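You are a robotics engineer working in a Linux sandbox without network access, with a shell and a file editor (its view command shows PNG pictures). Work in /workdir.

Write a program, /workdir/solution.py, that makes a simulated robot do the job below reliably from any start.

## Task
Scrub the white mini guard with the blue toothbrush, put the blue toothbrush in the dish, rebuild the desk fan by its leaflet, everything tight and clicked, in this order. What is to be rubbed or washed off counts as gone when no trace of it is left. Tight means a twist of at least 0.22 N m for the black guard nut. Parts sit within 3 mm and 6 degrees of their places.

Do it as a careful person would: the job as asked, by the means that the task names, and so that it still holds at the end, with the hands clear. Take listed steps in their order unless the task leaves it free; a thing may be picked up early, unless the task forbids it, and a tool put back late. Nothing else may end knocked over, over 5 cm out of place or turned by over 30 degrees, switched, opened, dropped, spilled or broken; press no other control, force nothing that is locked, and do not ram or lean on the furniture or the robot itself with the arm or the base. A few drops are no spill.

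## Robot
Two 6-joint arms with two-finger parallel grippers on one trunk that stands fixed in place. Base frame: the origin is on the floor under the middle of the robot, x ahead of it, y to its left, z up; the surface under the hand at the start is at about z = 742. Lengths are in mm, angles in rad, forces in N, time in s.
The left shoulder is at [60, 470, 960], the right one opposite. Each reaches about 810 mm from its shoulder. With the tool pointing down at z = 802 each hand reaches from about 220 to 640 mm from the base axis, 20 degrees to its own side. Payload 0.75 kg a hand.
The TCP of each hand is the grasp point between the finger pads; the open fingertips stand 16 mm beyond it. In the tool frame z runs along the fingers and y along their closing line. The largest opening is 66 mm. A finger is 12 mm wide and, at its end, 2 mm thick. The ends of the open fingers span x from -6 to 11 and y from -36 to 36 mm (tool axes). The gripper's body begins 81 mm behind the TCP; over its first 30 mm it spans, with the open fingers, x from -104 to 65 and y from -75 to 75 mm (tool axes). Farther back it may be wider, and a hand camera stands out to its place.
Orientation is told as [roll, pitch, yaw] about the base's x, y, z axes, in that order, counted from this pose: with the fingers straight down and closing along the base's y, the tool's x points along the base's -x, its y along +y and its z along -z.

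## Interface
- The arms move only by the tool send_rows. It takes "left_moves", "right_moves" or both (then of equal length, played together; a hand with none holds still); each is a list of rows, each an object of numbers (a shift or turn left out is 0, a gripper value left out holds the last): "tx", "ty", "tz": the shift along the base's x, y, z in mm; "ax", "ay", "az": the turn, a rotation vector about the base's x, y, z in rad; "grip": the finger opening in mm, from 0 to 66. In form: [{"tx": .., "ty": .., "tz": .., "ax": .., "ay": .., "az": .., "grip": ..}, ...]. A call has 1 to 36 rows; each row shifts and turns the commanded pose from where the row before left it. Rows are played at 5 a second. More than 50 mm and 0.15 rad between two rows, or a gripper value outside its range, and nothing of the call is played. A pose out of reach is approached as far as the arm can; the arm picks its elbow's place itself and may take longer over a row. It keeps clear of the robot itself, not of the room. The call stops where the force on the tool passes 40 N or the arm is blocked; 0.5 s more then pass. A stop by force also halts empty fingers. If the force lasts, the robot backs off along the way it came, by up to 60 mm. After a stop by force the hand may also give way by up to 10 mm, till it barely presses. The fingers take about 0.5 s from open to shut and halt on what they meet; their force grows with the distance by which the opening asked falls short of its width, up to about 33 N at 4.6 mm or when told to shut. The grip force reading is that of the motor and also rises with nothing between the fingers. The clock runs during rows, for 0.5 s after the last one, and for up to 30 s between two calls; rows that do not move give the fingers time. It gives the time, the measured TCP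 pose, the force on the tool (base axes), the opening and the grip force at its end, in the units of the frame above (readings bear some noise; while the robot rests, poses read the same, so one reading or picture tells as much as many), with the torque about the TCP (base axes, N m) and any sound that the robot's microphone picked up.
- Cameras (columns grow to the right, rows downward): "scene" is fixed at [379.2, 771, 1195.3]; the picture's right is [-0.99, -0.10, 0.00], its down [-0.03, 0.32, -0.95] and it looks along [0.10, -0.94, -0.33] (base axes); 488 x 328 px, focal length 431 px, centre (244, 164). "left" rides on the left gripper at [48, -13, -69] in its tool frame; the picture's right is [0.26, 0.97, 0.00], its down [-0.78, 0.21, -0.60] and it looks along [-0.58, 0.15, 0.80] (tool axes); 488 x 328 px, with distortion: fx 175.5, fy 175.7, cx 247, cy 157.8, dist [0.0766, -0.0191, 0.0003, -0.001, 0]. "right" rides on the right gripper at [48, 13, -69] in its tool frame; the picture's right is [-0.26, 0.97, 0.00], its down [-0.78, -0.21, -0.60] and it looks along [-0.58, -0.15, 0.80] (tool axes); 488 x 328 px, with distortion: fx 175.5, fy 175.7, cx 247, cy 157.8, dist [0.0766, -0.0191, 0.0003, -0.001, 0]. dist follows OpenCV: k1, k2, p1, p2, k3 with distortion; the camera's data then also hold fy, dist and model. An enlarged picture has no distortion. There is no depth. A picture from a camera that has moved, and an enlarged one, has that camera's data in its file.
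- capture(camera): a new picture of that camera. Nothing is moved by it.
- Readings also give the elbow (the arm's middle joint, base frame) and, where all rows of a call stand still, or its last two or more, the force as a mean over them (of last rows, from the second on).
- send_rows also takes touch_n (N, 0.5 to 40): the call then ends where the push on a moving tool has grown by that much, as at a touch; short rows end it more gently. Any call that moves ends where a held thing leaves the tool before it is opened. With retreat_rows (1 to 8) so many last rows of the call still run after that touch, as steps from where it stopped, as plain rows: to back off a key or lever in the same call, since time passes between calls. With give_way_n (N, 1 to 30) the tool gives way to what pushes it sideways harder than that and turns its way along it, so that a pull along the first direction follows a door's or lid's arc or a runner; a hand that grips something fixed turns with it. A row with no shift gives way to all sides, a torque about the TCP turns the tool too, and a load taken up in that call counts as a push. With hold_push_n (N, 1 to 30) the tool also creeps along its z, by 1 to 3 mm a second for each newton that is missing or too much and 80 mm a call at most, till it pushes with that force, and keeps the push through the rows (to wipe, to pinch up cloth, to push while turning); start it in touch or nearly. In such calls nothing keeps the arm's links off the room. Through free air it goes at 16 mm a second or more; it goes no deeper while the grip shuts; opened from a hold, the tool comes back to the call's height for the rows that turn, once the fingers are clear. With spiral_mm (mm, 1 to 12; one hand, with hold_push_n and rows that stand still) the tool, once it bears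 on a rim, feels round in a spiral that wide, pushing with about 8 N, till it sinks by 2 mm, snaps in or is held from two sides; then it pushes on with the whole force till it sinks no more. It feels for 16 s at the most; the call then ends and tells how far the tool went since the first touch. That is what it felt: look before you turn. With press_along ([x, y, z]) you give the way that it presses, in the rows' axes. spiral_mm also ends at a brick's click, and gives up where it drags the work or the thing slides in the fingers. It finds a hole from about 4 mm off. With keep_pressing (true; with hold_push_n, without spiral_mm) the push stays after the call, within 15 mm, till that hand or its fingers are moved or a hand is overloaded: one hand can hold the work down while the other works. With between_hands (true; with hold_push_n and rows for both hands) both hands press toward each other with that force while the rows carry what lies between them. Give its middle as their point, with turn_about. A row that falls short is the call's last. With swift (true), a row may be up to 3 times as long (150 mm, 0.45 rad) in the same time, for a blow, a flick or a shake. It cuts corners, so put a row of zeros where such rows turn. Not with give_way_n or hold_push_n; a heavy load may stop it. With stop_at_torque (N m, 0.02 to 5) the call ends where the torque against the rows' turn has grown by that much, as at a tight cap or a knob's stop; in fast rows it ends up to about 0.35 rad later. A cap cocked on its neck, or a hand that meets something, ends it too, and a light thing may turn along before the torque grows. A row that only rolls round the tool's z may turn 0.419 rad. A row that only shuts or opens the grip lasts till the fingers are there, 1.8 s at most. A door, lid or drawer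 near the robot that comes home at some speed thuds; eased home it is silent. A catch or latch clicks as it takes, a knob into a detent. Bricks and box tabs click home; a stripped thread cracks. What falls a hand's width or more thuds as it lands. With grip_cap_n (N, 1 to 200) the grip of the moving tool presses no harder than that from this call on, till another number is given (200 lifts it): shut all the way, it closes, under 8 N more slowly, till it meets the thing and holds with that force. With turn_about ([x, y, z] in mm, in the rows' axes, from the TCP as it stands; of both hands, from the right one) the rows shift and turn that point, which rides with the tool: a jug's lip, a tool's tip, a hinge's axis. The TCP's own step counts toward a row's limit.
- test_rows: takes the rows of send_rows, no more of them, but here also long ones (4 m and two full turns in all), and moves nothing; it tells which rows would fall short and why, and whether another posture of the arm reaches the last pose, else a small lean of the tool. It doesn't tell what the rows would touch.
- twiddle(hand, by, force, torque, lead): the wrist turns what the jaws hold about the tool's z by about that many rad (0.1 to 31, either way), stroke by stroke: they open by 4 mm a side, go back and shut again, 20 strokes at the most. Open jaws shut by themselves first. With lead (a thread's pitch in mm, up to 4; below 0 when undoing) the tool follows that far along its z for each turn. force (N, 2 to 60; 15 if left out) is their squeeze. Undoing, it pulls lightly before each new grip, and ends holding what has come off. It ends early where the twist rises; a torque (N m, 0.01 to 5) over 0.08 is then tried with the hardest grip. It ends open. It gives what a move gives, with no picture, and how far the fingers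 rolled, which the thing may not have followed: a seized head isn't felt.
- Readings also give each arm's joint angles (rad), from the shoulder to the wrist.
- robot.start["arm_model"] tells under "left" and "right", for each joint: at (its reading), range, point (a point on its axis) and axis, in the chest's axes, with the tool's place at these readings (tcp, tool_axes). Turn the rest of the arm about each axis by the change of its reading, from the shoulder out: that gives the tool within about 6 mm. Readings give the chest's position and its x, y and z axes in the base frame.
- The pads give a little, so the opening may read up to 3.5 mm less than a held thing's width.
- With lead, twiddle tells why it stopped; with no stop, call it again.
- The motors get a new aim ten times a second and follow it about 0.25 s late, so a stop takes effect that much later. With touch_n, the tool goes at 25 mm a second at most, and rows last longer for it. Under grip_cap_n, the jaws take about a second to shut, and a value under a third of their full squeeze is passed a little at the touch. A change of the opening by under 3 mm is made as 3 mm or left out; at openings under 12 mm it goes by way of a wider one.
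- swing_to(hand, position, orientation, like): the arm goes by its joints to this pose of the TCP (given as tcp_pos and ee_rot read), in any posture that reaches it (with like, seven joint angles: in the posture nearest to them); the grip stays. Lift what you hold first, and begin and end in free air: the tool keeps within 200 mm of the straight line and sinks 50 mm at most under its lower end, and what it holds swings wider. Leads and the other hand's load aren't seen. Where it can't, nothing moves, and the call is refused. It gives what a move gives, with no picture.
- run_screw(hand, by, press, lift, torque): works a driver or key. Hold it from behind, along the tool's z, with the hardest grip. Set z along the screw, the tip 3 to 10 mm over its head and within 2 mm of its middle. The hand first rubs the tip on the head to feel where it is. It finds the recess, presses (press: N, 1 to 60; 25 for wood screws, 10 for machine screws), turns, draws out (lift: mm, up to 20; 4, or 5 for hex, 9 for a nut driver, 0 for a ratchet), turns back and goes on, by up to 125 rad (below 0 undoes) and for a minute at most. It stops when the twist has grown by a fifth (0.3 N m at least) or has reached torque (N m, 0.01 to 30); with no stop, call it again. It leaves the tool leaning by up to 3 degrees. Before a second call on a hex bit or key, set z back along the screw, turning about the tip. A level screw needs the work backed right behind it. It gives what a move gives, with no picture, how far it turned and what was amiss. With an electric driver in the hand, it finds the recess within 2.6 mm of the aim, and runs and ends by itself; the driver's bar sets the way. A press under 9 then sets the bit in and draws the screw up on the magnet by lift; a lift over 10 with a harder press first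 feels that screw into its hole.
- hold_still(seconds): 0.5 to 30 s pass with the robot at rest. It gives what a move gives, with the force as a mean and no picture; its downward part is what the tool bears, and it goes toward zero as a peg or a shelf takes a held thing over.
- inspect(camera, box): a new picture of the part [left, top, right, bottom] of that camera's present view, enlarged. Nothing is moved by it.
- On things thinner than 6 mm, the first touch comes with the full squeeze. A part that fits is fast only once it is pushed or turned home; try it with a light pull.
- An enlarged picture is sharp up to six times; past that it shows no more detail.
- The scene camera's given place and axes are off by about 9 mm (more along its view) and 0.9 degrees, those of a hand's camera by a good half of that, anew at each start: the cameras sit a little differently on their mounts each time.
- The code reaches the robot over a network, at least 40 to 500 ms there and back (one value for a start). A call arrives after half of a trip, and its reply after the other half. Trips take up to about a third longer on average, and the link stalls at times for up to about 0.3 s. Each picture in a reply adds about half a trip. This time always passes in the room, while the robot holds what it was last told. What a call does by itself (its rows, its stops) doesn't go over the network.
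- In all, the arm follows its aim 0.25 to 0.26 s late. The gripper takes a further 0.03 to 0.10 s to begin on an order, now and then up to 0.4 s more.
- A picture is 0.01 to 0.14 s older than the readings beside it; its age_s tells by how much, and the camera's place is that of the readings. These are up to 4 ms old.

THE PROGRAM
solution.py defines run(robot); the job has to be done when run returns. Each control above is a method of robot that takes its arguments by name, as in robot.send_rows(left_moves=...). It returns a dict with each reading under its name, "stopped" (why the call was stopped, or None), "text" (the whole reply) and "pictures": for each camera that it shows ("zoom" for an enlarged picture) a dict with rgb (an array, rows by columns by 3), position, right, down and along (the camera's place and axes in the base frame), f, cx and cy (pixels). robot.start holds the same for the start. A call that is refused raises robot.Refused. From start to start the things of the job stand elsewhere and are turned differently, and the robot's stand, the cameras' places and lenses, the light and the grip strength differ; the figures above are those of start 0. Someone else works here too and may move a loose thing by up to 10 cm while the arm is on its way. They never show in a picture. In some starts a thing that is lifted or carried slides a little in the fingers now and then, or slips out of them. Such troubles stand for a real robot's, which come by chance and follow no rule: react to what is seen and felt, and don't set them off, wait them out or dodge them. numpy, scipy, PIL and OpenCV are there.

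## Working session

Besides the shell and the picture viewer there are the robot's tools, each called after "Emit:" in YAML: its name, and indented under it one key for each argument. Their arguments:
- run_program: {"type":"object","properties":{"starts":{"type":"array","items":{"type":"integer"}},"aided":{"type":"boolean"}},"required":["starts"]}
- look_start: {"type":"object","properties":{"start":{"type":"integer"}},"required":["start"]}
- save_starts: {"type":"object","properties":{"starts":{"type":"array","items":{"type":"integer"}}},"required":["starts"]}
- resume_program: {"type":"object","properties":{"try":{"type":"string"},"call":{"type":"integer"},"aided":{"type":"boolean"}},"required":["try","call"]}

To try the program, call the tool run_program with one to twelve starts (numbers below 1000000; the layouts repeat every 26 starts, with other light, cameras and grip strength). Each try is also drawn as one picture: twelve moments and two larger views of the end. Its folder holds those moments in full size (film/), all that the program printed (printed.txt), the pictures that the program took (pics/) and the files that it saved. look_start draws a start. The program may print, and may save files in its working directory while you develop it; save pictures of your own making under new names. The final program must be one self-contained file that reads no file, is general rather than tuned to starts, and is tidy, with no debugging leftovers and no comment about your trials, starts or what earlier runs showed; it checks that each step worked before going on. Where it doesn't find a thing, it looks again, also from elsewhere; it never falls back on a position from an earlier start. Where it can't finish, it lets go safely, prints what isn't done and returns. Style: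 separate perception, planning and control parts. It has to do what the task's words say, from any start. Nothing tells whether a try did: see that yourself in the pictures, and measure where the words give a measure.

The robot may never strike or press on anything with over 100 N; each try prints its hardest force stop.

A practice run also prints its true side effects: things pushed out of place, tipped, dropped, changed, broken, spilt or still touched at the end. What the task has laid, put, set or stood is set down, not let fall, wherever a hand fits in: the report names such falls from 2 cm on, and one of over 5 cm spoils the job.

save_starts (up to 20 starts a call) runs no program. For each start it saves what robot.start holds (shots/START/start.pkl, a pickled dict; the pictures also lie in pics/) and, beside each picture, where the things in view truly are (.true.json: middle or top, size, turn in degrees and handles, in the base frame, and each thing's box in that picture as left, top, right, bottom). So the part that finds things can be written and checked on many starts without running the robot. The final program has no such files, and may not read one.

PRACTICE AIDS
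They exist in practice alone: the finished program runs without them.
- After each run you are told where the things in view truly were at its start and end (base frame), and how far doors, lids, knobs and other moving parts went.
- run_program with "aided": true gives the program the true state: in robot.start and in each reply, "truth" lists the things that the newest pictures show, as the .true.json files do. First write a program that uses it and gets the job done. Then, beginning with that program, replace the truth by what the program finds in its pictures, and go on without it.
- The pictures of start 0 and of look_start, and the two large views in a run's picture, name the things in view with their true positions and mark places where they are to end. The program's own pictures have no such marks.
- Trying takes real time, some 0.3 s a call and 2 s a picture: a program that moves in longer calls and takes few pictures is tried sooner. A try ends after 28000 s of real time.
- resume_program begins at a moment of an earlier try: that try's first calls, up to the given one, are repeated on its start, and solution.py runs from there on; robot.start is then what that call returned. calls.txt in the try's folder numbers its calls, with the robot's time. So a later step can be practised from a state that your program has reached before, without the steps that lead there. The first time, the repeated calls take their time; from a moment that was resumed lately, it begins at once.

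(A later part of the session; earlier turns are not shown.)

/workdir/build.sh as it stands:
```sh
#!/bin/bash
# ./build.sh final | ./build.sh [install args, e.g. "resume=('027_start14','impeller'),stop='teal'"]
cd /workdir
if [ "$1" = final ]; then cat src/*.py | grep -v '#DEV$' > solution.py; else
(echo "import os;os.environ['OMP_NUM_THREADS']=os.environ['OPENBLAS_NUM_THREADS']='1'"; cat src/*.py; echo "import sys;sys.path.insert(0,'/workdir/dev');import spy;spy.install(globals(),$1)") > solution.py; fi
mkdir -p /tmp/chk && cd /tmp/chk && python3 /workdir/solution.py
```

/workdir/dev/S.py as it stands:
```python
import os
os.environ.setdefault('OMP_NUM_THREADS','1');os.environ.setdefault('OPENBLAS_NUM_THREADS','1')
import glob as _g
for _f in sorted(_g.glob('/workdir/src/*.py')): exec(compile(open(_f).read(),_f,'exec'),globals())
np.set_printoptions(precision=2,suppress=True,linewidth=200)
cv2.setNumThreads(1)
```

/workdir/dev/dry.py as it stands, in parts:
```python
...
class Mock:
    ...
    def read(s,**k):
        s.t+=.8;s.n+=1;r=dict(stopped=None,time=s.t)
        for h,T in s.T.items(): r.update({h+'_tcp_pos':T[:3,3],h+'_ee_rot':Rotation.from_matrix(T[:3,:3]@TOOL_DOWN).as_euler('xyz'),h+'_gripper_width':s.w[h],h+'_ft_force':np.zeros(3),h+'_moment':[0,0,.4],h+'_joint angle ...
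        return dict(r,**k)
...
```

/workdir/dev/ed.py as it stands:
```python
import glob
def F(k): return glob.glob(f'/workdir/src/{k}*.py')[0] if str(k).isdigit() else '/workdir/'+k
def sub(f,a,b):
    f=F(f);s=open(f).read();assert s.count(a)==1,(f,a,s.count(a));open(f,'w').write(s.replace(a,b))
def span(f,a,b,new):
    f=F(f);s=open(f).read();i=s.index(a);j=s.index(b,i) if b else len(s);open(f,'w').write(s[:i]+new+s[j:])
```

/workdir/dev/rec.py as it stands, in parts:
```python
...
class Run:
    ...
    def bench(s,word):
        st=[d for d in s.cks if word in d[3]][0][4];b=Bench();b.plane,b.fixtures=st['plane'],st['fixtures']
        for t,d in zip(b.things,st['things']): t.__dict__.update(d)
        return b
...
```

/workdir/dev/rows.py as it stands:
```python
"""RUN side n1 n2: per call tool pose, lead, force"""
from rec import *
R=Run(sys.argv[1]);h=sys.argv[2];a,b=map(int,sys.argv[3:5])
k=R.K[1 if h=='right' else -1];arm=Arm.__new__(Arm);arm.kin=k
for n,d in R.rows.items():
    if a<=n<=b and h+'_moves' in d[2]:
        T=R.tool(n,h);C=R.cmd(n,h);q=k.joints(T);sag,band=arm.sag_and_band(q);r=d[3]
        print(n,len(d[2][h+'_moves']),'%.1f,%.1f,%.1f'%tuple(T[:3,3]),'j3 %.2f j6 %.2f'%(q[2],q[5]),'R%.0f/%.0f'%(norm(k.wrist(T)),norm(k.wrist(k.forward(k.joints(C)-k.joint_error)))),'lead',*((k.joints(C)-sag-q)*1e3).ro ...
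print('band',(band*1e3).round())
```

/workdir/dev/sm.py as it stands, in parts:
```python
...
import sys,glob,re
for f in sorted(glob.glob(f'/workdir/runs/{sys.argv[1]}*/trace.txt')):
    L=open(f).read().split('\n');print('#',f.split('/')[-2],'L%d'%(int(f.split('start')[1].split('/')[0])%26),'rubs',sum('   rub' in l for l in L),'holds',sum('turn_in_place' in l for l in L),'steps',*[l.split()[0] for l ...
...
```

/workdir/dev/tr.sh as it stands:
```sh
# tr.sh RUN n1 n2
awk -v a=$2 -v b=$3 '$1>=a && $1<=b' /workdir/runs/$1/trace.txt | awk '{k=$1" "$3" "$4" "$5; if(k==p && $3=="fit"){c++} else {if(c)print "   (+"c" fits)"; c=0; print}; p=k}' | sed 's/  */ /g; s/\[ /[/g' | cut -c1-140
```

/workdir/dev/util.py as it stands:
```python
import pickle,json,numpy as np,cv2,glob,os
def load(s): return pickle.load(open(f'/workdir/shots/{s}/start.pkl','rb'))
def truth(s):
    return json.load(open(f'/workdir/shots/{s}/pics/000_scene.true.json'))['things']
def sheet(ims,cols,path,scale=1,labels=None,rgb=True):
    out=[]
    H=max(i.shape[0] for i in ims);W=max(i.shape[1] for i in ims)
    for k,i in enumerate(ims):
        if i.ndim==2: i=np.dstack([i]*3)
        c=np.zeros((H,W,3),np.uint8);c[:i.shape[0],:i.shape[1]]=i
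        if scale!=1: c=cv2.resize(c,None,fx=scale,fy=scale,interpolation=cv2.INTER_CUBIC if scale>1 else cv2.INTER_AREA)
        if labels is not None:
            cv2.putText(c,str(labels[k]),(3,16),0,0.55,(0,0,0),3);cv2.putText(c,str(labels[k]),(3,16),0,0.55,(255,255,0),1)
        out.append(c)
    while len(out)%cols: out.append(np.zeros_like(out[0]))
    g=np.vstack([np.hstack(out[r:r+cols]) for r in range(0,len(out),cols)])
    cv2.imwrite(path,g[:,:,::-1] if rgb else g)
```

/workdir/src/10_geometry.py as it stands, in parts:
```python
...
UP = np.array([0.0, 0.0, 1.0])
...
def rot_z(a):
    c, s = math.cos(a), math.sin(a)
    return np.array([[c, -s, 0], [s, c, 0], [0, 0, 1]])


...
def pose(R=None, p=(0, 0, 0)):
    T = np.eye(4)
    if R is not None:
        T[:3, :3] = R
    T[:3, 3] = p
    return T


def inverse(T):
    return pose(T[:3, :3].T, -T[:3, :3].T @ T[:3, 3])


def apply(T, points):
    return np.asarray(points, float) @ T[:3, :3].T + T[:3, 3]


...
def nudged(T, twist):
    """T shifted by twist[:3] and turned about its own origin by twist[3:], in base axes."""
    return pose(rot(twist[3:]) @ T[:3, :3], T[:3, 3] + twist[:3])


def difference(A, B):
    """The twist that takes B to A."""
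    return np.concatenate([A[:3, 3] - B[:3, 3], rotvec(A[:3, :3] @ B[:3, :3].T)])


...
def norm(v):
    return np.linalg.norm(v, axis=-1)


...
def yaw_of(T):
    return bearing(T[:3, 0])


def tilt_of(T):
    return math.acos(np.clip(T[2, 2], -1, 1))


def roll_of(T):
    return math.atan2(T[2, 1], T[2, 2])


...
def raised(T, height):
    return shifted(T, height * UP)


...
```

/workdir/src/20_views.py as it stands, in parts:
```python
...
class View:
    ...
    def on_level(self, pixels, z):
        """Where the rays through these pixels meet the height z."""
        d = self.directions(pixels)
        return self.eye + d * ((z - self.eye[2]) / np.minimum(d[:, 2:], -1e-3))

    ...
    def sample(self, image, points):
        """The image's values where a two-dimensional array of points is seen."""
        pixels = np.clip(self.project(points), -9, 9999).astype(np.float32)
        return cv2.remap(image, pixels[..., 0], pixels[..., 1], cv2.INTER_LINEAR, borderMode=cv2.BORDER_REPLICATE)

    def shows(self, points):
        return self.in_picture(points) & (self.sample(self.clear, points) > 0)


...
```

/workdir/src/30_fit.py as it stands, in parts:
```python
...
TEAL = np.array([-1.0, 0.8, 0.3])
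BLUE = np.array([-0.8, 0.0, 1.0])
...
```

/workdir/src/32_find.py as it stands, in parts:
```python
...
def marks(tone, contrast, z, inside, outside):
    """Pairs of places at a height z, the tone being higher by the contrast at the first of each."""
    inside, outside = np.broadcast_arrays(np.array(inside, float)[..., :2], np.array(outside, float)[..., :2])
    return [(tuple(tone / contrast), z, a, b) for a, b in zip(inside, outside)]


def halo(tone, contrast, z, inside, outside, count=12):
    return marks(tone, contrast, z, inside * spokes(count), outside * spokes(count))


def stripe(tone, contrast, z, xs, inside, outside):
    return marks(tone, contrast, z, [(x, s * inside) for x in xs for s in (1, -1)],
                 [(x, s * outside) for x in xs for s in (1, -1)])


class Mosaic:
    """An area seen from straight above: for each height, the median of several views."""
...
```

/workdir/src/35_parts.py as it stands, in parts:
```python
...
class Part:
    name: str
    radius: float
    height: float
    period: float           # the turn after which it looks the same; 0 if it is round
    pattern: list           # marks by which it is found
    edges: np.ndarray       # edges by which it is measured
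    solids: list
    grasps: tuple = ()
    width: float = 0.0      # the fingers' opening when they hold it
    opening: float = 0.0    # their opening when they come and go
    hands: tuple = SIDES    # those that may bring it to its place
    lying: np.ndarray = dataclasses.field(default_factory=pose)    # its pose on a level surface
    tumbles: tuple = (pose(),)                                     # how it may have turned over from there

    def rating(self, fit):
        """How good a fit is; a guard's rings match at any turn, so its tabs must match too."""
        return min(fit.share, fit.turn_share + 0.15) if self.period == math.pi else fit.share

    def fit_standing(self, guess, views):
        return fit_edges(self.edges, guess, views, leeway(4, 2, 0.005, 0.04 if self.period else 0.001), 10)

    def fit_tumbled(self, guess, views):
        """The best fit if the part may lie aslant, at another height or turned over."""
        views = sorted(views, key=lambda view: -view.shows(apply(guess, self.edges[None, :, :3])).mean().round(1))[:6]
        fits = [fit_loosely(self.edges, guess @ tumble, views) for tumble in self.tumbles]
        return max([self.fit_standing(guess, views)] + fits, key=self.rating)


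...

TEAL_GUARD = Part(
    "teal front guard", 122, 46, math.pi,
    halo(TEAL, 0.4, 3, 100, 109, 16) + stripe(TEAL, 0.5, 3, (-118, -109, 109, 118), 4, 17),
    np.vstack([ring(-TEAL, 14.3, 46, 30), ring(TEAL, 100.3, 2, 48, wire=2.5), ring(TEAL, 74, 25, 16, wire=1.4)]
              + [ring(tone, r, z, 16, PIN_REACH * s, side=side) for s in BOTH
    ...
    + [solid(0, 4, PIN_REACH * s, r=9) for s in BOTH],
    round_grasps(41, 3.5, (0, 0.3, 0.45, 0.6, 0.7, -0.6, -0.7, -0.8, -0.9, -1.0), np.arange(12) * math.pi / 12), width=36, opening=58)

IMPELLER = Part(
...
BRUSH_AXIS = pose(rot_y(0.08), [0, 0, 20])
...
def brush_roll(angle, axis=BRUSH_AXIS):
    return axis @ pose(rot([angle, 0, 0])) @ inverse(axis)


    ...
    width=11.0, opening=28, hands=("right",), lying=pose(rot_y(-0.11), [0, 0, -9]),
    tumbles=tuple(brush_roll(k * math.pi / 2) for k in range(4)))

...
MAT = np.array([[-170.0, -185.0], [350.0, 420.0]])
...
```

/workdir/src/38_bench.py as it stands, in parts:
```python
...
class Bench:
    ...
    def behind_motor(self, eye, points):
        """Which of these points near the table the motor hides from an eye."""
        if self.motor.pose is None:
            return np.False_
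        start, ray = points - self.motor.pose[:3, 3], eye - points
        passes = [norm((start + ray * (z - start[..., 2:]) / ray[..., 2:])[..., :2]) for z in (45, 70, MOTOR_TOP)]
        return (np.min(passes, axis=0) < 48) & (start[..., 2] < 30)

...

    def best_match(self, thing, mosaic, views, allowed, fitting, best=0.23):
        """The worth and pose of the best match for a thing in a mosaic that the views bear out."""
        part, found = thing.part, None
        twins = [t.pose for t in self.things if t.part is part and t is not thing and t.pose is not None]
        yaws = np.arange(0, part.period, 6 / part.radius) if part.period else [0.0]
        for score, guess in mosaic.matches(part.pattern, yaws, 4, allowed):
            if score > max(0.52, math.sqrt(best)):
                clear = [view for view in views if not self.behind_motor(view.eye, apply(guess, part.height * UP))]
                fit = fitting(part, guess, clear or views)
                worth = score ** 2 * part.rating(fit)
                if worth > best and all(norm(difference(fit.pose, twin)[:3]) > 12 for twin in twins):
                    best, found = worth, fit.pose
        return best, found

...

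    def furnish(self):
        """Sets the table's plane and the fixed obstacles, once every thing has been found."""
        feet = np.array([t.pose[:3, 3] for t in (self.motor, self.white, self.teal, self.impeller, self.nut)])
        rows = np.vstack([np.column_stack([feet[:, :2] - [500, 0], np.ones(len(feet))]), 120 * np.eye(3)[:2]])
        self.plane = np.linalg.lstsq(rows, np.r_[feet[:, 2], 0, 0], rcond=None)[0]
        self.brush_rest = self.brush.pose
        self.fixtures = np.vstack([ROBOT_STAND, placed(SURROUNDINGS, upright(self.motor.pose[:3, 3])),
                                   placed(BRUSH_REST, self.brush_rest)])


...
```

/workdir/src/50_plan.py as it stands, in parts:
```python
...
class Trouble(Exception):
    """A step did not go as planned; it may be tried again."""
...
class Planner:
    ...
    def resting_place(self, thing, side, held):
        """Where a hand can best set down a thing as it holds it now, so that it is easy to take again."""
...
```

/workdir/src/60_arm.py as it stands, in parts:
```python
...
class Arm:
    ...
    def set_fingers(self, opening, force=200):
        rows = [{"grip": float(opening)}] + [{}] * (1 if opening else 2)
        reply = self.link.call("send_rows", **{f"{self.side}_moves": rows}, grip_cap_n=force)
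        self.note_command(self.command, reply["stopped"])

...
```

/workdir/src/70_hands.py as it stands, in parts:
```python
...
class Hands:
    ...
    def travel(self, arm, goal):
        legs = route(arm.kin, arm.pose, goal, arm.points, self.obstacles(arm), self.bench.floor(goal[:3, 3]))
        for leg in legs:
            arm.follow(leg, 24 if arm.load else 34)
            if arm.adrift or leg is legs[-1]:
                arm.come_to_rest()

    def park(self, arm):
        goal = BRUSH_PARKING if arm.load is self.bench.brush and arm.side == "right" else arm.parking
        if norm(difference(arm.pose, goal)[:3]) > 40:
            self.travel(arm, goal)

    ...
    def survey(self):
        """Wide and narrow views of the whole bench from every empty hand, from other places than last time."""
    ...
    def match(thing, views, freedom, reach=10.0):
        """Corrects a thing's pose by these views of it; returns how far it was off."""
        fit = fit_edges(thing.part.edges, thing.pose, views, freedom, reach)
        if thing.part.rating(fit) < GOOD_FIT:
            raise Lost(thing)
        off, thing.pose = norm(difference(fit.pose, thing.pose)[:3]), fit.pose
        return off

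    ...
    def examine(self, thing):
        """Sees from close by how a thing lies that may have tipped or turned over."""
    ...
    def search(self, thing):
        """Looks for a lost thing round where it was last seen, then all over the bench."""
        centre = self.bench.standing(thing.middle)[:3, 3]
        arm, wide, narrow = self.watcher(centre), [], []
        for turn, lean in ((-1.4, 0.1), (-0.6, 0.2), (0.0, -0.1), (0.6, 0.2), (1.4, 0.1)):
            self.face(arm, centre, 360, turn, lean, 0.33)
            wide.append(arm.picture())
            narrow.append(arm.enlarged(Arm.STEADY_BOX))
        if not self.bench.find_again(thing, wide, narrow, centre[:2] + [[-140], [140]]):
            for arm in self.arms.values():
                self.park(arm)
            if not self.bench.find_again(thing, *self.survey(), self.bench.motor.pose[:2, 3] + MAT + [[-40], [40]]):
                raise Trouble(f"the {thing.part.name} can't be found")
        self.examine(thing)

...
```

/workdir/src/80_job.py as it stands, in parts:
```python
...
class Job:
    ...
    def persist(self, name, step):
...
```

View /workdir/v/a.png

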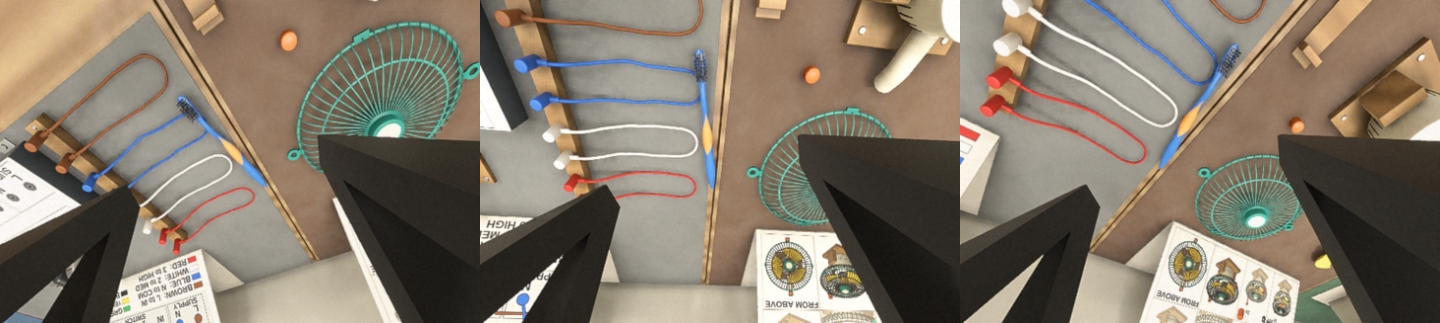

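```bash
cd /workdir && grep -H "left the tool" runs/*/trace.txt | sed 's/runs\///; s/\/trace.txt//' | cut -c1-70; cat src/30_fit.py
```

```text
027_start1:302 388 ** send_rows stopped in row 13 (left hand): the hel
027_start1:302 388 !! Trying to scrub the white guard: the left hand w
034_start1:183 240 ** send_rows stopped in row 5 (left hand): the held
034_start1:<run_path>.Trouble: the left hand was stopped: stopped in r
044_start41:693 1180 ** send_rows stopped in row 14 (right hand): the 
046_start59:243 379 ** send_rows stopped in row 3 (right hand): the he
046_start59:243 379 !! Trying to scrub the white guard: the right hand
046_start59:284 428 ** send_rows stopped in row 3 (right hand): the he
046_start59:284 428 !! Trying to scrub the white guard: the right hand
050_start79:761 1319 ** send_rows stopped in row 10 (right hand): the 
050_start79:761 1319 !! Trying to mount the teal guard: the right hand
050_start81:156 255 ** send_rows stopped in row 4 (right hand): the he
050_start81:156 255 !! Trying to scrub the white guard: the right hand
050_start82:749 1219 ** send_rows stopped in row 9 (right hand): the h
050_start82:749 1219 !! Trying to mount the teal guard: the right hand
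050_start85:805 1454 ** send_rows stopped in row 8 (right hand): the h
050_start85:805 1454 !! Trying to mount the teal guard: the right hand
050_start99:841 1329 ** send_rows stopped in row 9 (right hand): the h
050_start99:841 1329 !! Trying to mount the teal guard: the right hand
# ======================================================================
# Perception: fitting a part's edges to pictures
# ======================================================================

# A tone is a mix of log red, green and blue that is higher inside an edge than outside it.
LIGHT = np.array([1, 1, 1]) / 3
DARK = -LIGHT
BLACK = np.array([-0.8, -0.9, 1.0])
GREY = np.array([-0.4, -0.6, 1.0])
RED = np.array([1.0, -1.0, 0.0])
ORANGE = np.array([1.2, -0.3, -0.8])
YELLOW = np.array([0.3, 0.7, -0.9])
TEAL = np.array([-1.0, 0.8, 0.3])
BLUE = np.array([-0.8, 0.0, 1.0])

NEAR, FAR = 1, -1


def edge_rows(tone, points, along, outward=(0, 0, 0), radius=0.0, side=0):
    """Samples of an edge that is sharp, or rounded about the points by a radius."""
    rows = np.zeros((len(points), 15))
    rows[:, 0:3], rows[:, 3:6], rows[:, 6:9], rows[:, 9:12] = points, along, outward, tone
    rows[:, 12], rows[:, 13] = radius, side
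    return rows


def both_outlines(rows):
    return np.vstack([rows + np.eye(15)[14] * flank for flank in (100, -100)])


def ring(tone, r, z, count=36, x=0.0, y=0.0, side=0, wire=0.0):
    """A level circle; with a side, only its half that is NEAR to or FAR from the camera."""
    out = spokes(count)
    rows = edge_rows(tone, r * out + [x, y, z], np.cross(UP, out), 0 * out if wire else out, wire, side)
    return both_outlines(rows) if wire else rows


def spaced(a, b, count):
    return np.linspace(a, b, 2 * count + 1)[1::2]


def rod(tone, a, b, radius, count=6):
    return both_outlines(edge_rows(tone, spaced(a, b, count), unit(np.subtract(b, a)), radius=radius))


def flanks(tone, xs, half_width, z):
    """The two sides of a strip that lies along x."""
    return np.vstack([edge_rows(tone, spaced(*[(x, s * half_width, z) for x in xs], 5), (1, 0, 0), (0, s, 0)) for s in BOTH])


def spine(tone, sections, spacing):
    """The outline of a long body, from its oval sections (x, z, half width, half height)."""
    rows = []
    for a, b in itertools.pairwise(np.array(sections)):
        x, z, wide, high = spaced(a, b, max(2, round((b[0] - a[0]) / spacing))).T
        along = unit([b[0] - a[0], 0, b[1] - a[1]])
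        rows.append(edge_rows(tone, np.column_stack([x, 0 * x, z]), along, np.outer(np.sqrt(wide ** 2 - high ** 2), [0, 1, 0]), high))
    return both_outlines(np.vstack(rows))


def drum(tone, r, bottom, top, count=36):
    return np.vstack([ring(tone, r, top, count, side=FAR), ring(tone, r, bottom, count, side=NEAR),
                      rod(tone, (0, 0, bottom), (0, 0, top), r, count // 8)])


class Profiles:
    """How strongly the tone falls at each distance across each visible edge sample."""

    STEPS = np.linspace(-1, 1, 61)

    def __init__(self, edges, T, views, reach):
        self.offsets = self.STEPS * reach
        found = [self.of_view(edges, T, view) for view in views]
        self.points, self.normals, self.fall, self.pixel, self.rows = (np.concatenate(c) for c in zip(*found))
        self.moves = np.hstack([self.normals, np.cross(self.points - T[:3, 3], self.normals)])

    def of_view(self, edges, T, view):
        points, along, outward = apply(T, edges[:, :3]), edges[:, 3:6] @ T[:3, :3].T, edges[:, 6:9] @ T[:3, :3].T
        sight = unit(points - view.eye)
        normals = unit(np.cross(along, sight))
        bulge = (normals * outward).sum(1)
        normals *= np.sign(edges[:, 14] + bulge)[:, None]
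        points = points + normals * (np.hypot(edges[:, 12], bulge) * (edges[:, 12] > 0))[:, None]
        facing = edges[:, 13] * (outward * sight).sum(1) * np.sign(sight @ T[:3, 2]) >= 0
        rows = np.flatnonzero(facing & view.in_picture(points) & ~view.behind_fingers(points))
        points, normals = points[rows], normals[rows]
        pixel = view.to_camera(points)[:, 2] / view.lens.focal[0]
        if not len(rows):
            return points, normals, np.zeros((0, len(self.offsets))), pixel, rows
        step = self.offsets[1] - self.offsets[0]
        blur = max(step, 0.8 * np.median(pixel))
        lines = points[:, None] + self.offsets[:, None] * normals[:, None]
        colours = sum(view.sample(view.log_colour, lines + k * blur * along[rows, None]) for k in (-1, 0, 1)) / 3
        tones = np.einsum("nsc,nc->ns", colours, edges[rows, 9:12])
        fall = -3 * blur / step * ndimage.gaussian_filter1d(tones, blur / step, order=1, mode="nearest")
        return points, normals, np.maximum(fall, 0), pixel, rows

    def best_shift(self, twists):
        """The twist, of those given, that puts most of the edges on a fall of their tone."""
        index = np.rint((twists @ self.moves.T - self.offsets[0]) / (self.offsets[1] - self.offsets[0]))
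        worth = np.pad(self.fall / (self.fall + 0.3), ((0, 0), (1, 1)))
        index = np.clip(index.astype(int) + 1, 0, worth.shape[1] - 1)
        return twists[worth[np.arange(len(worth)), index].sum(1).argmax()]

    def peaks(self, window):
        """Offset and strength of the strongest fall near each sample."""
        fall, rows = self.fall, np.arange(len(self.fall))
        crest = (fall[:, 1:-1] >= fall[:, :-2]) & (fall[:, 1:-1] > fall[:, 2:])
        k = 1 + (crest * fall[:, 1:-1] * np.exp(-0.5 * (self.offsets[1:-1] / window[:, None]) ** 2)).argmax(1)
        a, b, c = fall[rows, k - 1], fall[rows, k], fall[rows, k + 1]
        fraction = np.clip(0.5 * (a - c) / np.minimum(a - 2 * b + c, -1e-9), -1, 1)
        return self.offsets[k] + fraction * (self.offsets[1] - self.offsets[0]), b * crest[rows, k - 1]


# The share of the edges that match, and that share weighted by how much they tell of the part's turn.
Fit = collections.namedtuple("Fit", "pose share turn_share", defaults=(0.0, 0.0))


def refine(edges, T, guess, views, freedom, pixel):
    """Draws the pose T onto the nearest edges in the pictures."""
    firmness = np.linalg.inv(freedom.T @ freedom)
    for window in (2.5, 2.0, 1.5, 1.0, 0.7, 0.5, 0.4):
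        profiles = Profiles(edges, T, views, 2.5 * window + 4 * pixel)
        if len(profiles.rows) < 12:
            return Fit(guess)
        slack = window + profiles.pixel
        offsets, strength = profiles.peaks(slack)
        weight = np.minimum(strength / 0.2, 1) ** 2 / (1 + (2 * offsets / slack) ** 2) ** 2 / (0.3 + 0.5 * profiles.pixel) ** 2
        J = profiles.moves
        T = nudged(T, np.linalg.solve(J.T * weight @ J + firmness, J.T * weight @ offsets - firmness @ difference(T, guess)))
    on_edge = (np.abs(offsets) < 0.5 + 0.7 * profiles.pixel) & (strength > 0.08)
    lever = np.abs(J[:, 3:] @ T[:3, 2])
    return Fit(T, float(on_edge.mean()), float((lever @ on_edge + 60) / (lever.sum() + 60)))


def fit_edges(edges, guess, views, freedom, reach=8.0):
    """The pose near the guess at which the edges best match the pictures.

    The rows of `freedom` are the twists by which the guess may well be off.
    """
    profiles = Profiles(edges, guess, views, 1.3 * reach)
    if len(profiles.rows) < 12:
        return Fit(guess)
    effect = np.abs(freedom @ profiles.moves.T).max(1)
    starts = [guess]
    if ways := [i for i in np.argsort(-effect)[:3] if effect[i] > 1.5]:
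        steps = [np.linspace(-1, 1, 17) * min(2.5, reach / effect[i]) for i in ways]
        starts.append(nudged(guess, profiles.best_shift(np.array(list(itertools.product(*steps))) @ freedom[ways])))
    return max((refine(edges, T, guess, views, freedom, np.median(profiles.pixel)) for T in starts),
               key=lambda fit: fit.share + 0.3 * fit.turn_share)


def leeway(shift, height, tilt, turn):
    return np.diag([shift, shift, height, tilt, tilt, turn])


def fit_loosely(edges, guess, views):
    """Like fit_edges, for a part whose height and slant are hardly known."""
    for freedom in (leeway(5, 0.1, 0.001, 0.04), leeway(0.1, 12, 0.12, 0.001)) * 2 + (leeway(3, 3, 0.1, 0.03),):
        fit = fit_edges(edges, guess, views, freedom, 12)
        guess = fit.pose
    return fit


def play_in_fingers(tool, origin):
    """The twists by which a held part, with its origin here, may have slid or pivoted."""
    axes, lever = tool[:3, :3].T, origin - (tool @ PAD)[:3, 3]
    twists = np.block([[axes, np.zeros((3, 3))], [np.cross(axes, lever), axes]])
    return twists * np.array([2.5, 0.8, 2.0, 0.03, 0.06, 0.05])[:, None]
```

```bash
cd /workdir/dev && for a in "046_start59 right 240 243" "046_start59 right 281 284" "050_start81 right 153 156" "044_start41 right 691 693"; do echo $a; python3 rows.py $a | cut -c1-150; done; bash tr.sh 046_start59 215 290 | grep -v "fit \|fits" | head -30; bash tr.sh 050_start81 135 175 | grep -v "fit \|fits"| head
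```

```text
046_start59 right 240 243
240 1 493.7,-356.0,766.9 j3 1.60 j6 0.26 R463/466 lead -1 -6 -10 4 -1 -8 F 1 1 -2 M 0.03 w 27.9  
241 3 494.1,-356.3,767.2 j3 1.60 j6 0.26 R463/466 lead -1 -6 -9 7 -1 -10 F 1 0 0 M -0.01 w 10.8  
242 2 495.9,-356.0,771.1 j3 1.60 j6 0.26 R463/465 lead 0 -9 -6 3 10 -2 F 2 0 -3 M 0.0 w 10.8  
243 3 495.6,-356.2,800.3 j3 1.59 j6 0.26 R464/467 lead 0 -11 -9 0 6 3 F 0 0 -2 M -0.01 w 0.0  the held thing left the tool; 
band [ 2. 16.  8.  3.  4.  2.]
046_start59 right 281 284
281 1 495.5,-354.8,765.1 j3 1.69 j6 0.30 R445/445 lead -1 17 4 2 -1 -1 F 1 0 1 M -0.03 w 27.9  
282 3 495.3,-355.0,764.6 j3 1.69 j6 0.30 R445/445 lead -1 15 5 5 -3 -4 F 0 0 5 M -0.01 w 10.8  
283 2 493.4,-355.5,766.4 j3 1.69 j6 0.30 R445/446 lead -1 -14 3 1 -5 -2 F 1 0 -2 M -0.01 w 10.8  
284 3 493.1,-355.2,796.7 j3 1.68 j6 0.29 R447/449 lead -1 -10 -5 -1 1 4 F 1 0 -2 M -0.01 w 0.0  the held thing left the tool; 
band [ 2. 15.  8.  3.  4.  2.]
050_start81 right 153 156
155 19 314.4,118.4,856.6 j3 1.06 j6 0.07 R551/552 lead 4 21 -13 2 -3 -2 F -2 -4 0 M 0.0 w 10.9  
156 4 314.8,120.0,803.1 j3 1.09 j6 0.07 R546/546 lead 4 31 -1 -2 -8 4 F -2 -2 0 M 0.03 w 0.0  the held thing left the tool; 
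band [ 2. 20.  8.  3.  4.  2.]
044_start41 right 691 693
691 1 394.7,-147.1,868.7 j3 1.50 j6 -2.81 R482/474 lead 5 -26 55 -10 -62 13 F 1 1 0 M -0.02 w 52.3  
692 3 395.2,-146.6,869.0 j3 1.49 j6 -2.81 R483/474 lead 5 -26 56 -9 -61 13 F 2 2 -2 M -0.04 w 41.0  
693 14 394.7,-145.7,877.7 j3 1.51 j6 2.48 R480/474 lead -9 1 46 19 -55 327 F -1 0 0 M -0.03 w 28.9 : the held thing left the tool 
band [ 2. 16.  8.  3.  4.  2.]
219 349 relax release [494.1 -356.2 765.7] [-3.8, -1.6, 10.1] -0.06
222 353 !! Trying to scrub the white guard: the toothbrush has slid in the fingers.
222 353 recover
228 361 dust [12. 14. 13. 13. 3. 3. 4. 4.]
228 361 pick blue toothbrush right cost 2 lean 0.08 [570.5 -355.2 733.6] -> [377.3 -216.2 737.8]
240 376 settle 3 -0.3 0.3 -0.5 /2 -2 -5
241 377 took 10.8
243 379 ** send_rows stopped in row 3 (right hand): the held thing left the tool; the commanded pose is now the measured one None
243 379 !! Trying to scrub the white guard: the right hand was stopped: stopped in row 3 (right hand): the held thing left the tool; the com
243 379 recover
251 390 dust [12. 13. 13. 12. 3. 3. 4. 4.]
251 390 search
273 414 pick blue toothbrush right cost 2 lean 0.02 [575. -359.7 739.6] -> [377.3 -216.2 737.8]
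281 424 settle 1 0.8 -0.0 0.2 /1 -5 -0
282 426 took 10.8
284 428 ** send_rows stopped in row 3 (right hand): the held thing left the tool; the commanded pose is now the measured one None
284 428 !! Trying to scrub the white guard: the right hand was stopped: stopped in row 3 (right hand): the held thing left the tool; the com
284 428 recover
138 219 grasp [-2. 0.5 -0.8] 0.04 spots [20. 60. 100. 140. 180. 220. 260. 300. 340.]
138 219 pick white mini guard left cost -50 lean 0.49 [360.5 161.4 742.7] -> [360.5 161.4 742.7]
148 236 settle 1 0.2 0.1 0.8 /-2 -4 4
149 238 took 2.0
150 240 turn_in_place
156 255 ** send_rows stopped in row 4 (right hand): the held thing left the tool; the commanded pose is now the measured one None
156 255 !! Trying to scrub the white guard: the right hand was stopped: stopped in row 4 (right hand): the held thing left the tool; the com
156 255 recover
162 267 set_down
```

```bash
cd /workdir && sed -n 90,125p src/20_views.py && grep -n "search" runs/050_start*/trace.txt runs/046*/trace.txt | awk -F: '{print $1,$3}' | sed 's/runs\///; s/\/trace.txt//' | awk '{a[$1]=a[$1]" "$2} END{for(k in a)print k,a[k]}'
```

```text
        hidden = self.behind_fingers(self.eye + 500 * self.directions(pixels)).reshape(pixels.shape[:2])
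        return 1 - cv2.resize(cv2.dilate(hidden.astype(np.uint8), np.ones((3, 3))), (int(width), int(height)),
                              interpolation=cv2.INTER_NEAREST)

    def log_colour(self):
        return np.log(self.rgb.astype(np.float32) + 10)

    def in_picture(self, points):
        local = self.to_camera(points)
        pixels = self.lens.project(local)
        return (local[..., 2] > 10) & (pixels > 2).all(-1) & (pixels < self.lens.size - 3).all(-1)

    def sample(self, image, points):
        """The image's values where a two-dimensional array of points is seen."""
        pixels = np.clip(self.project(points), -9, 9999).astype(np.float32)
        return cv2.remap(image, pixels[..., 0], pixels[..., 1], cv2.INTER_LINEAR, borderMode=cv2.BORDER_REPLICATE)

    def shows(self, points):
        return self.in_picture(points) & (self.sample(self.clear, points) > 0)


def view_features(view):
    grey = cv2.cvtColor(view.rgb, cv2.COLOR_RGB2GRAY)
    sift = cv2.SIFT_create(900, contrastThreshold=0.015, enable_precise_upscale=True)
    keys, descriptors = sift.detectAndCompute(grey, view.clear)
    if len(keys) < 2:
        return np.zeros((0, 3)), np.zeros((0, 128), np.float32)
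    return view.lens.rays([k.pt for k in keys]), np.sqrt(descriptors / descriptors.sum(1, keepdims=True))


def match_features(first, second):
    """Index pairs of the features that two views share."""
    if min(len(first[0]), len(second[0])) < 20:
        return []
    likeness = first[1] @ second[1].T
046_start59  79 100 251 273 273 273 273 292 314 314 314 314
050_start81  185
050_start82  751 851 948 1045 1142
050_start85  807
050_start79  763
046_start72  290 312 312 312 312
050_start99  257 843 943 1040 1137 1234
046_start56  145 167
```

```bash
cd /workdir/dev && cat > /tmp/e.py <<'E'
from ed import *
f=F(32);s=open(f).read()
s+='''def home_in(pattern, guess, views):
    """The score and pose of a pattern's best match in the views near a guess, at any height and slant."""
    tones = np.array([mark[0] for mark in pattern])
    places = np.array([(*place, z) for _, z, *pair in pattern for place in pair])

    def scores(poses):
        points, total, count = np.array([apply(T, places) for T in poses]), 0.0, 0
        for view in views:
            colours, seen = view.sample(view.log_colour, points), view.shows(points)
            seen = seen[:, ::2] & seen[:, 1::2]
            total += seen * np.clip(((colours[:, ::2] - colours[:, 1::2]) * tones).sum(-1), -0.5, 1)
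            count += seen
        return (total / np.maximum(count, 2)).mean(1)

    views = sorted(views, key=lambda view: (-view.shows(apply(guess, places[None])).mean().round(1), norm(view.eye - guess[:3, 3])))[:8]
    slant = 0.2 if np.abs(places[:, :2]).max() > 50 else 0.0
    twists = np.random.default_rng(0).normal(size=(14, 150, 6)) * [9, 9, 12, slant, slant, 0.4 * slant]
    for batch, spread in zip(twists, np.geomspace(1, 0.1, len(twists))):
        poses = [guess] + [nudged(guess, spread * twist) for twist in batch]
        score, guess = max(zip(scores(poses), poses), key=lambda match: match[0] - 0.1 * tilt_of(match[1]))
    return float(score), guess


'''
open(f,'w').write(s)
span(38,'    def best_match','    def furnish','''    def best_match(self, thing, matches, views, fitting):
        """The pose, of those where a thing's pattern matches, that its edges bear out best; None if there is none."""
        part, best, found = thing.part, 0.23, None
        twins = [t.pose for t in self.things if t.part is part and t is not thing and t.pose is not None]
        for score, guess in sorted(matches, key=lambda match: -match[0]):
            if score > max(0.52, math.sqrt(best)):
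                clear = [view for view in views if not self.behind_motor(view.eye, apply(guess, part.height * UP))]
                fit = fitting(guess, clear or views)
                worth = score ** 2 * part.rating(fit)
                if worth > best and all(norm(difference(fit.pose, twin)[:3]) > 12 for twin in twins):
                    best, found = worth, fit.pose
        return found

    def find_again(self, thing, wide, narrow, area):
        """The pose in an area of a thing that may have been moved or dropped, even onto something; None if it isn't there."""
        part, matches = thing.part, []
        pattern, rim = part.fallen_pattern or part.pattern, part.radius + 80
        for height in (0, 20, 45, 75, 105, 135):
            mosaic = Mosaic(wide, area[0] - rim, area[1] + rim, self.plane[2] + height, self.behind_motor)
            matches += mosaic.matches(pattern, part.yaws, 3, functools.partial(inside, area))
        matches = [home_in(pattern, guess, wide) for _, guess in sorted(matches, key=lambda match: -match[0])[:10]]
        return self.best_match(thing, [(score, T @ part.lying) for score, T in matches], narrow, part.fit_tumbled)

    def take_stock(self, wide, narrow):
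        """Finds the things that are still missing in the views of a survey."""
        mosaic = Mosaic(wide, *self.AREA, self.plane[2], self.behind_motor)
        for thing in self.things:
            if thing.pose is None:
                matches = mosaic.matches(thing.part.pattern, thing.part.yaws, 4, self.on_mat)
                thing.pose = self.best_match(thing, matches, narrow, thing.part.fit_standing)
        return [t for t in self.things if t.pose is None]

''')
sub(35,'''    tumbles: tuple = (pose(),)                                     # how it may have turned over from there
''','''    tumbles: tuple = (pose(),)                                     # how it may have turned over from there
    fallen_pattern: list = None                                    # marks that it shows in all those poses

    @property
    def yaws(self):
        """The turns at which to try its pattern."""
        return np.arange(0, self.period, 6 / self.radius) if self.period else [0.0]
''')
sub(35,'''    tumbles=tuple(brush_roll(k * math.pi / 2) for k in range(4)))''','''    tumbles=tuple(BRUSH_AXIS @ pose(rot_z(yaw)) @ inverse(BRUSH_AXIS) @ brush_roll(k * math.pi / 2)
                  for yaw in (0, math.pi) for k in range(4)),
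    fallen_pattern=stripe(BLUE, 0.7, 9, (-84, -74, -62, -50, 28, 34, 50, 62, 74, 84), 0.5, 14)
    + marks(BLUE, 0.7, 9, [(84, 0), (-84, 0)] * 2, [(102, 3), (-102, 3), (102, -3), (-102, -3)]))''')
span(70,'        if not self.bench.find_again(thing, wide','        self.examine(thing)','''        found = self.bench.find_again(thing, wide, narrow, centre[:2] + [[-140], [140]])
        if found is None:
            for arm in self.arms.values():
                self.park(arm)
            found = self.bench.find_again(thing, *self.survey(), self.bench.motor.pose[:2, 3] + MAT + [[-60], [60]])
        if found is None:
            raise Trouble(f"the {thing.part.name} can't be found")
        thing.pose = found
''')
E
python3 - < /tmp/e.py
cat > an50.py <<'E'
"""re-find test on logged searches"""
from rec import *
import time
ims=[];L=[]
for run,n,i,ck in [('054_start79',95,4,'050_start79'),('050_start81',185,4,0),('050_start82',751,2,0),('050_start85',807,2,0),('050_start79',763,2,0),('050_start99',257,1,0),('050_start99',843,2,0),('046_start59',251,4,0)]:
    R=Run(run);b=Run(ck).bench('scrub') if ck else R.bench('scrub');th=b.things[i]
    ns=[m for m in R.raw if m>n]
    V=[R.view(m) for m in ns[:10]];wide,nar=V[::2],V[1::2]
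    c=np.mean([v.on_level([[244,164]],742)[0] for v in nar],0)
    for mode in (0,1):
        area=c[:2]+np.array([[-140],[140]])
        if mode:
            V=[R.view(m) for m in ns[10:66]];wide=[v for v in V if v.lens.dist is not None];nar=[v for v in V if v.lens.dist is None];area=b.motor.pose[:2,3]+MAT+[[-60],[60]]
            if len(wide)<25: break
        t=time.time();T=b.find_again(th,wide,nar,area)
        if T is None: print(run,mode,None,'%.0fs'%(time.time()-t));continue
        f=th.part.fit_tumbled(T,nar)
        print(run,mode,T[:3,3],'yaw %.2f roll %.2f tilt %.2f rate %.2f score %.2f %.0fs'%(yaw_of(T),roll_of(T),tilt_of(T),th.part.rating(f),home_in(th.part.fallen_pattern or th.part.pattern,T@inverse(th.part.lying),wide)[0],time.time()-t))
E
python3 an50.py
```

```text
054_start79 0 [ 622.9 -295.   768.8] yaw -2.99 roll -3.12 tilt 3.12 rate 0.72 score 0.82 20s
054_start79 1 [ 623.1 -293.9  768.9] yaw -2.99 roll -3.06 tilt 3.06 rate 0.69 score 0.77 37s
050_start81 0 [354.1 195.6 755.1] yaw -2.00 roll -0.02 tilt 0.10 rate 0.99 score 0.99 37s
050_start82 0 None 3s
050_start82 1 [442.3 -50.3 872.3] yaw 3.11 roll -0.00 tilt 0.00 rate 0.55 score 0.66 17s
050_start85 0 [ 711.3 -257.4  743.9] yaw 0.86 roll 0.00 tilt 0.00 rate 0.78 score 0.80 8s
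050_start79 0 [ 286.6 -405.2  739.4] yaw 0.96 roll 0.00 tilt 0.00 rate 0.76 score 0.68 6s
050_start99 0 [396.3 223.4 742.3] yaw 0.18 roll 0.00 tilt 0.01 rate 0.98 score 0.91 7s
050_start99 0 [ 283.5 -403.   739.8] yaw 0.66 roll 0.00 tilt 0.00 rate 0.63 score 0.63 7s
050_start99 1 [446.4 -94.4 871.1] yaw -0.00 roll 0.00 tilt 0.01 rate 0.57 score 0.70 17s
046_start59 0 [ 572.9 -356.9  733.9] yaw 3.11 roll 0.01 tilt 0.11 rate 0.95 score 1.00 23s
```

```bash
cd /workdir/dev && cat > /tmp/e.py <<'E'
from ed import *
sub(35,'''TEAL_GUARD = Part(
    "teal front guard", 122, 46, math.pi,
    halo(TEAL, 0.4, 3, 100, 109, 16) + stripe(TEAL, 0.5, 3, (-118, -109, 109, 118), 4, 17),
''','''TEAL_RIM = halo(TEAL, 0.4, 3, 100, 109, 16) + stripe(TEAL, 0.5, 3, (-118, -109, 109, 118), 4, 17)

TEAL_GUARD = Part(
    "teal front guard", 122, 46, math.pi, TEAL_RIM,
''')
sub(35,"np.arange(12) * math.pi / 12), width=36, opening=58)","np.arange(12) * math.pi / 12),\n    width=36, opening=58, fallen_pattern=TEAL_RIM + halo(TEAL, 0.7, 45, 17, 6, 20))")
E
python3 - < /tmp/e.py; sed -i 's/^    R=Run(run);/    if len(sys.argv)>1 and i!=int(sys.argv[1]): continue\n    R=Run(run);/' an50.py; python3 an50.py 2
cat > e1.py <<'E'
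h=job.hands;b=job.bench;br=b.brush;arm=job.right
job.TRIES=2
for k,(z,sl) in enumerate(((200,0),(60,.7),(120,-.7))):
    if not job.persist('fetch',job.fetch_brush): raise SystemExit
    P=job.planner.resting_place(br,'right',arm.grasp)
    h.travel(arm,raised(P@brush_roll(sl)@arm.grasp,z));arm.set_fingers(30);br.pose=P;br.lost=True;arm.load=None;say('DROPPED',z,sl,P[:3,3])
job.persist('fetch',job.fetch_brush)
E
cd .. && ./build.sh "resume=('050_start79','scrub'),exp='e1.py'"
```

```text
050_start82 0 None 5s
050_start82 1 None 25s
050_start85 0 [ 711.3 -257.4  743.9] yaw 0.86 roll 0.00 tilt 0.00 rate 0.78 score 0.68 7s
050_start79 0 [ 286.6 -405.2  739.4] yaw 0.96 roll 0.00 tilt 0.00 rate 0.76 score 0.63 8s
050_start99 0 [ 283.6 -403.   739.6] yaw 0.66 roll -0.00 tilt 0.00 rate 0.63 score 0.62 8s
050_start99 1 None 24s
```

Emit:
resume_program:
  try: "050_start79"
  call: 76

```text
start 79: the program ran to its end; ended at 794 s after 413 calls; force stops 0; side effects: sf brush is still touched; picture: runs/055_start79/film.png
truly, at the start (base frame, mm): blue toothbrush middle [470.0, -243.0, 759.0], turned -178.0 degrees; white mini guard middle [409.0, 166.0, 769.0], turned -88.0 degrees; dish top [325.0, -121.0, 746.0], turned -90.0 degrees; teal front guard middle [675.0, -111.0, 765.0], turned -180.0 degrees; black guard nut middle [619.0, 303.0, 749.0], turned -3.0 degrees; yellow impeller middle [641.0, 184.0, 762.0], turned 90.0 degrees; orange rim cap middle [536.0, -181.0, 750.0], turned 6.0 degrees; orange rim cap middle [381.0, 24.0, 750.0], turned 11.0 degrees; dish middle [325.0, -121.0, 748.0], turned -90.0 degrees; stator middle [460.0, 751.0, 763.0], turned -90.0 degrees; brush rest middle [441.0, -244.0, 752.0], turned -88.0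 degrees; blue bearing cover middle [380.0, 554.0, 754.0], turned 90.0 degrees; brass thumb nut middle [315.0, 506.0, 749.0], turned 90.0 degrees; rear motor frame middle [490.0, 566.0, 796.0], turned -90.0 degrees; black capacitor middle [377.0, 468.0, 757.0], turned -90.0 degrees; brass thumb nut middle [315.0, 454.0, 749.0], turned 90.0 degrees
truly, at the end (base frame, mm): blue toothbrush middle [469.0, -240.0, 761.0], turned -177.0 degrees; white mini guard middle [409.0, 166.0, 769.0], turned -88.0 degrees; dish top [325.0, -121.0, 746.0], turned -90.0 degrees; teal front guard middle [675.0, -111.0, 765.0], turned -180.0 degrees; black guard nut middle [619.0, 303.0, 749.0], turned -3.0 degrees; yellow impeller middle [641.0, 184.0, 762.0], turned 90.0 degrees; orange rim cap middle [536.0, -181.0, 750.0], turned 6.0 degrees; orange rim cap middle [381.0, 24.0, 750.0], turned 11.0 degrees; brush rest middle [441.0, -243.0, 752.0], turned -89.0 degrees; blue lead middle [565.0, -386.0, 751.0]; brown lead middle [493.0, -386.0, 751.0]; white lead middle [637.0, -386.0, 751.0]; red lead middle [709.0, -386.0, 751.0]; blue plug middle [583.0, -479.0, 770.0], turned 90.0 degrees; white plug middle [619.0, -479.0, 770.0], turned 90.0 degrees; dish middle [325.0, -121.0, 748.0], turned -90.0 degrees
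```

```bash
cd /workdir && grep -E "examined|DROPPED|pick b|!!|\*\*|CRASH|took" runs/055_start79/trace.txt | sed 's/  */ /g; s/blue toothbrush//' | cut -c1-130 | head -90
```

```text
79 89 pick  right cost 3 lean 0.03 [ 478.7 -240.6 742.2] -> [ 333.6 -119.8 736.4]
89 107 took 10.9
94 121 ** send_rows None thud
94 121 DROPPED 200 0 [ 622.5 -259.7 731.3]
121 156 examined  0.99 [ 617.7 -258.3 730.7] yaw -3.14 roll 0.02 tilt 0.11
121 156 pick  right cost 2 lean 0.08 [ 617.8 -258.2 730.7] -> [ 333.6 -119.8 736.4]
134 174 took 10.9
140 184 ** send_rows None thud
140 184 DROPPED 60 0.7 [ 622.5 -259.7 731.3]
168 230 examined  0.87 [ 614. -275. 746.] yaw -2.95 roll -1.53 tilt 1.53
168 230 pick  right cost 21 lean 0.24 [ 614. -275. 746.] -> [ 479.2 -256.6 750.4]
178 247 took 9.1
204 299 examined  0.63 [ 481.8 -261.5 773.4] yaw 0.04 roll -2.18 tilt 2.18
204 299 pick  right cost 12 lean 0.32 [ 481.8 -261.5 773.4] -> [ 479.4 -264. 763.5]
217 319 took 11.2
241 359 examined  0.99 [ 478.7 -239.8 741.4] yaw 0.07 roll 0.00 tilt 0.01
241 359 pick  right cost 4 lean 0.04 [ 478.7 -239.8 741.4] -> [ 333.6 -119.8 736.4]
251 375 took 10.9
257 391 ** send_rows None thud
257 391 DROPPED 120 -0.7 [ 622.5 -259.7 731.3]
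284 439 examined  0.86 [ 623.2 -230.2 769.4] yaw 2.81 roll -3.10 tilt 3.10
284 439 pick  right cost 7 lean 0.25 [ 623.2 -230.2 769.4] -> [ 479.4 -258.4 783.8]
297 457 took 11.2
323 509 examined  0.47 [ 471.2 -250.4 759. ] yaw -0.01 roll 1.04 tilt 1.04
323 509 pick  right cost 20 lean 0.38 [ 471.2 -250.4 759. ] -> [ 686.2 -242.5 740.8]
336 531 !! Trying to fetch: the  is not where it was.
364 580 examined  0.88 [ 482.1 -255. 745.5] yaw -0.03 roll 1.58 tilt 1.58
364 580 pick  right cost 27 lean 0.01 [ 482.1 -255. 745.5] -> [ 615.9 -226.1 751.4]
375 598 took 9.1
400 638 examined  0.92 [ 618.4 -224.9 744.1] yaw -0.65 roll 1.43 tilt 1.43
400 638 pick  right cost 25 lean 0.26 [ 618.4 -224.9 744.1] -> [ 309. -277. 750.3]
413 658 took 9.1
439 701 examined  0.80 [ 304.2 -280.4 744.4] yaw 2.56 roll 1.36 tilt 1.36
439 701 pick  right cost 17 lean 0.50 [ 304.2 -280.4 744.4] -> [ 478.3 -228. 747.9]
450 721 took 14.3
477 776 examined  0.99 [ 478.1 -236. 741.4] yaw 0.03 roll 0.08 tilt 0.08
477 776 pick  right cost 3 lean 0.09 [ 478.1 -236. 741.4] -> [ 333.6 -119.8 736.4]
488 793 took 10.9
```

```bash
cd /workdir/dev && bash tr.sh 055_start79 178 200 | cut -c1-120; bash tr.sh 055_start79 297 318 | cut -c1-120; W=390 C=4 python3 rec.py 055_start79 168 204 323 364
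```

```text
178 247 took 9.1
179 248 set_down
186 260 fit blue check_grasp 0.78/0.9 at [246.9 -271.1 986.7] d 0.2 0.4 -2.6 /27 -60 -8
194 281 relax release [434.3 -250.5 777.6] [-2.8, -0.4, 4.1] 0.06
297 457 took 11.2
298 458 set_down
305 470 fit blue check_grasp 0.81/0.9 at [297. -272. 1000.] d 1.4 0.7 -0.9 /12 -23 -0
313 491 relax release [474.1 -251.3 780.2] [-3.1, -1.7, 5.2] 0.06
```

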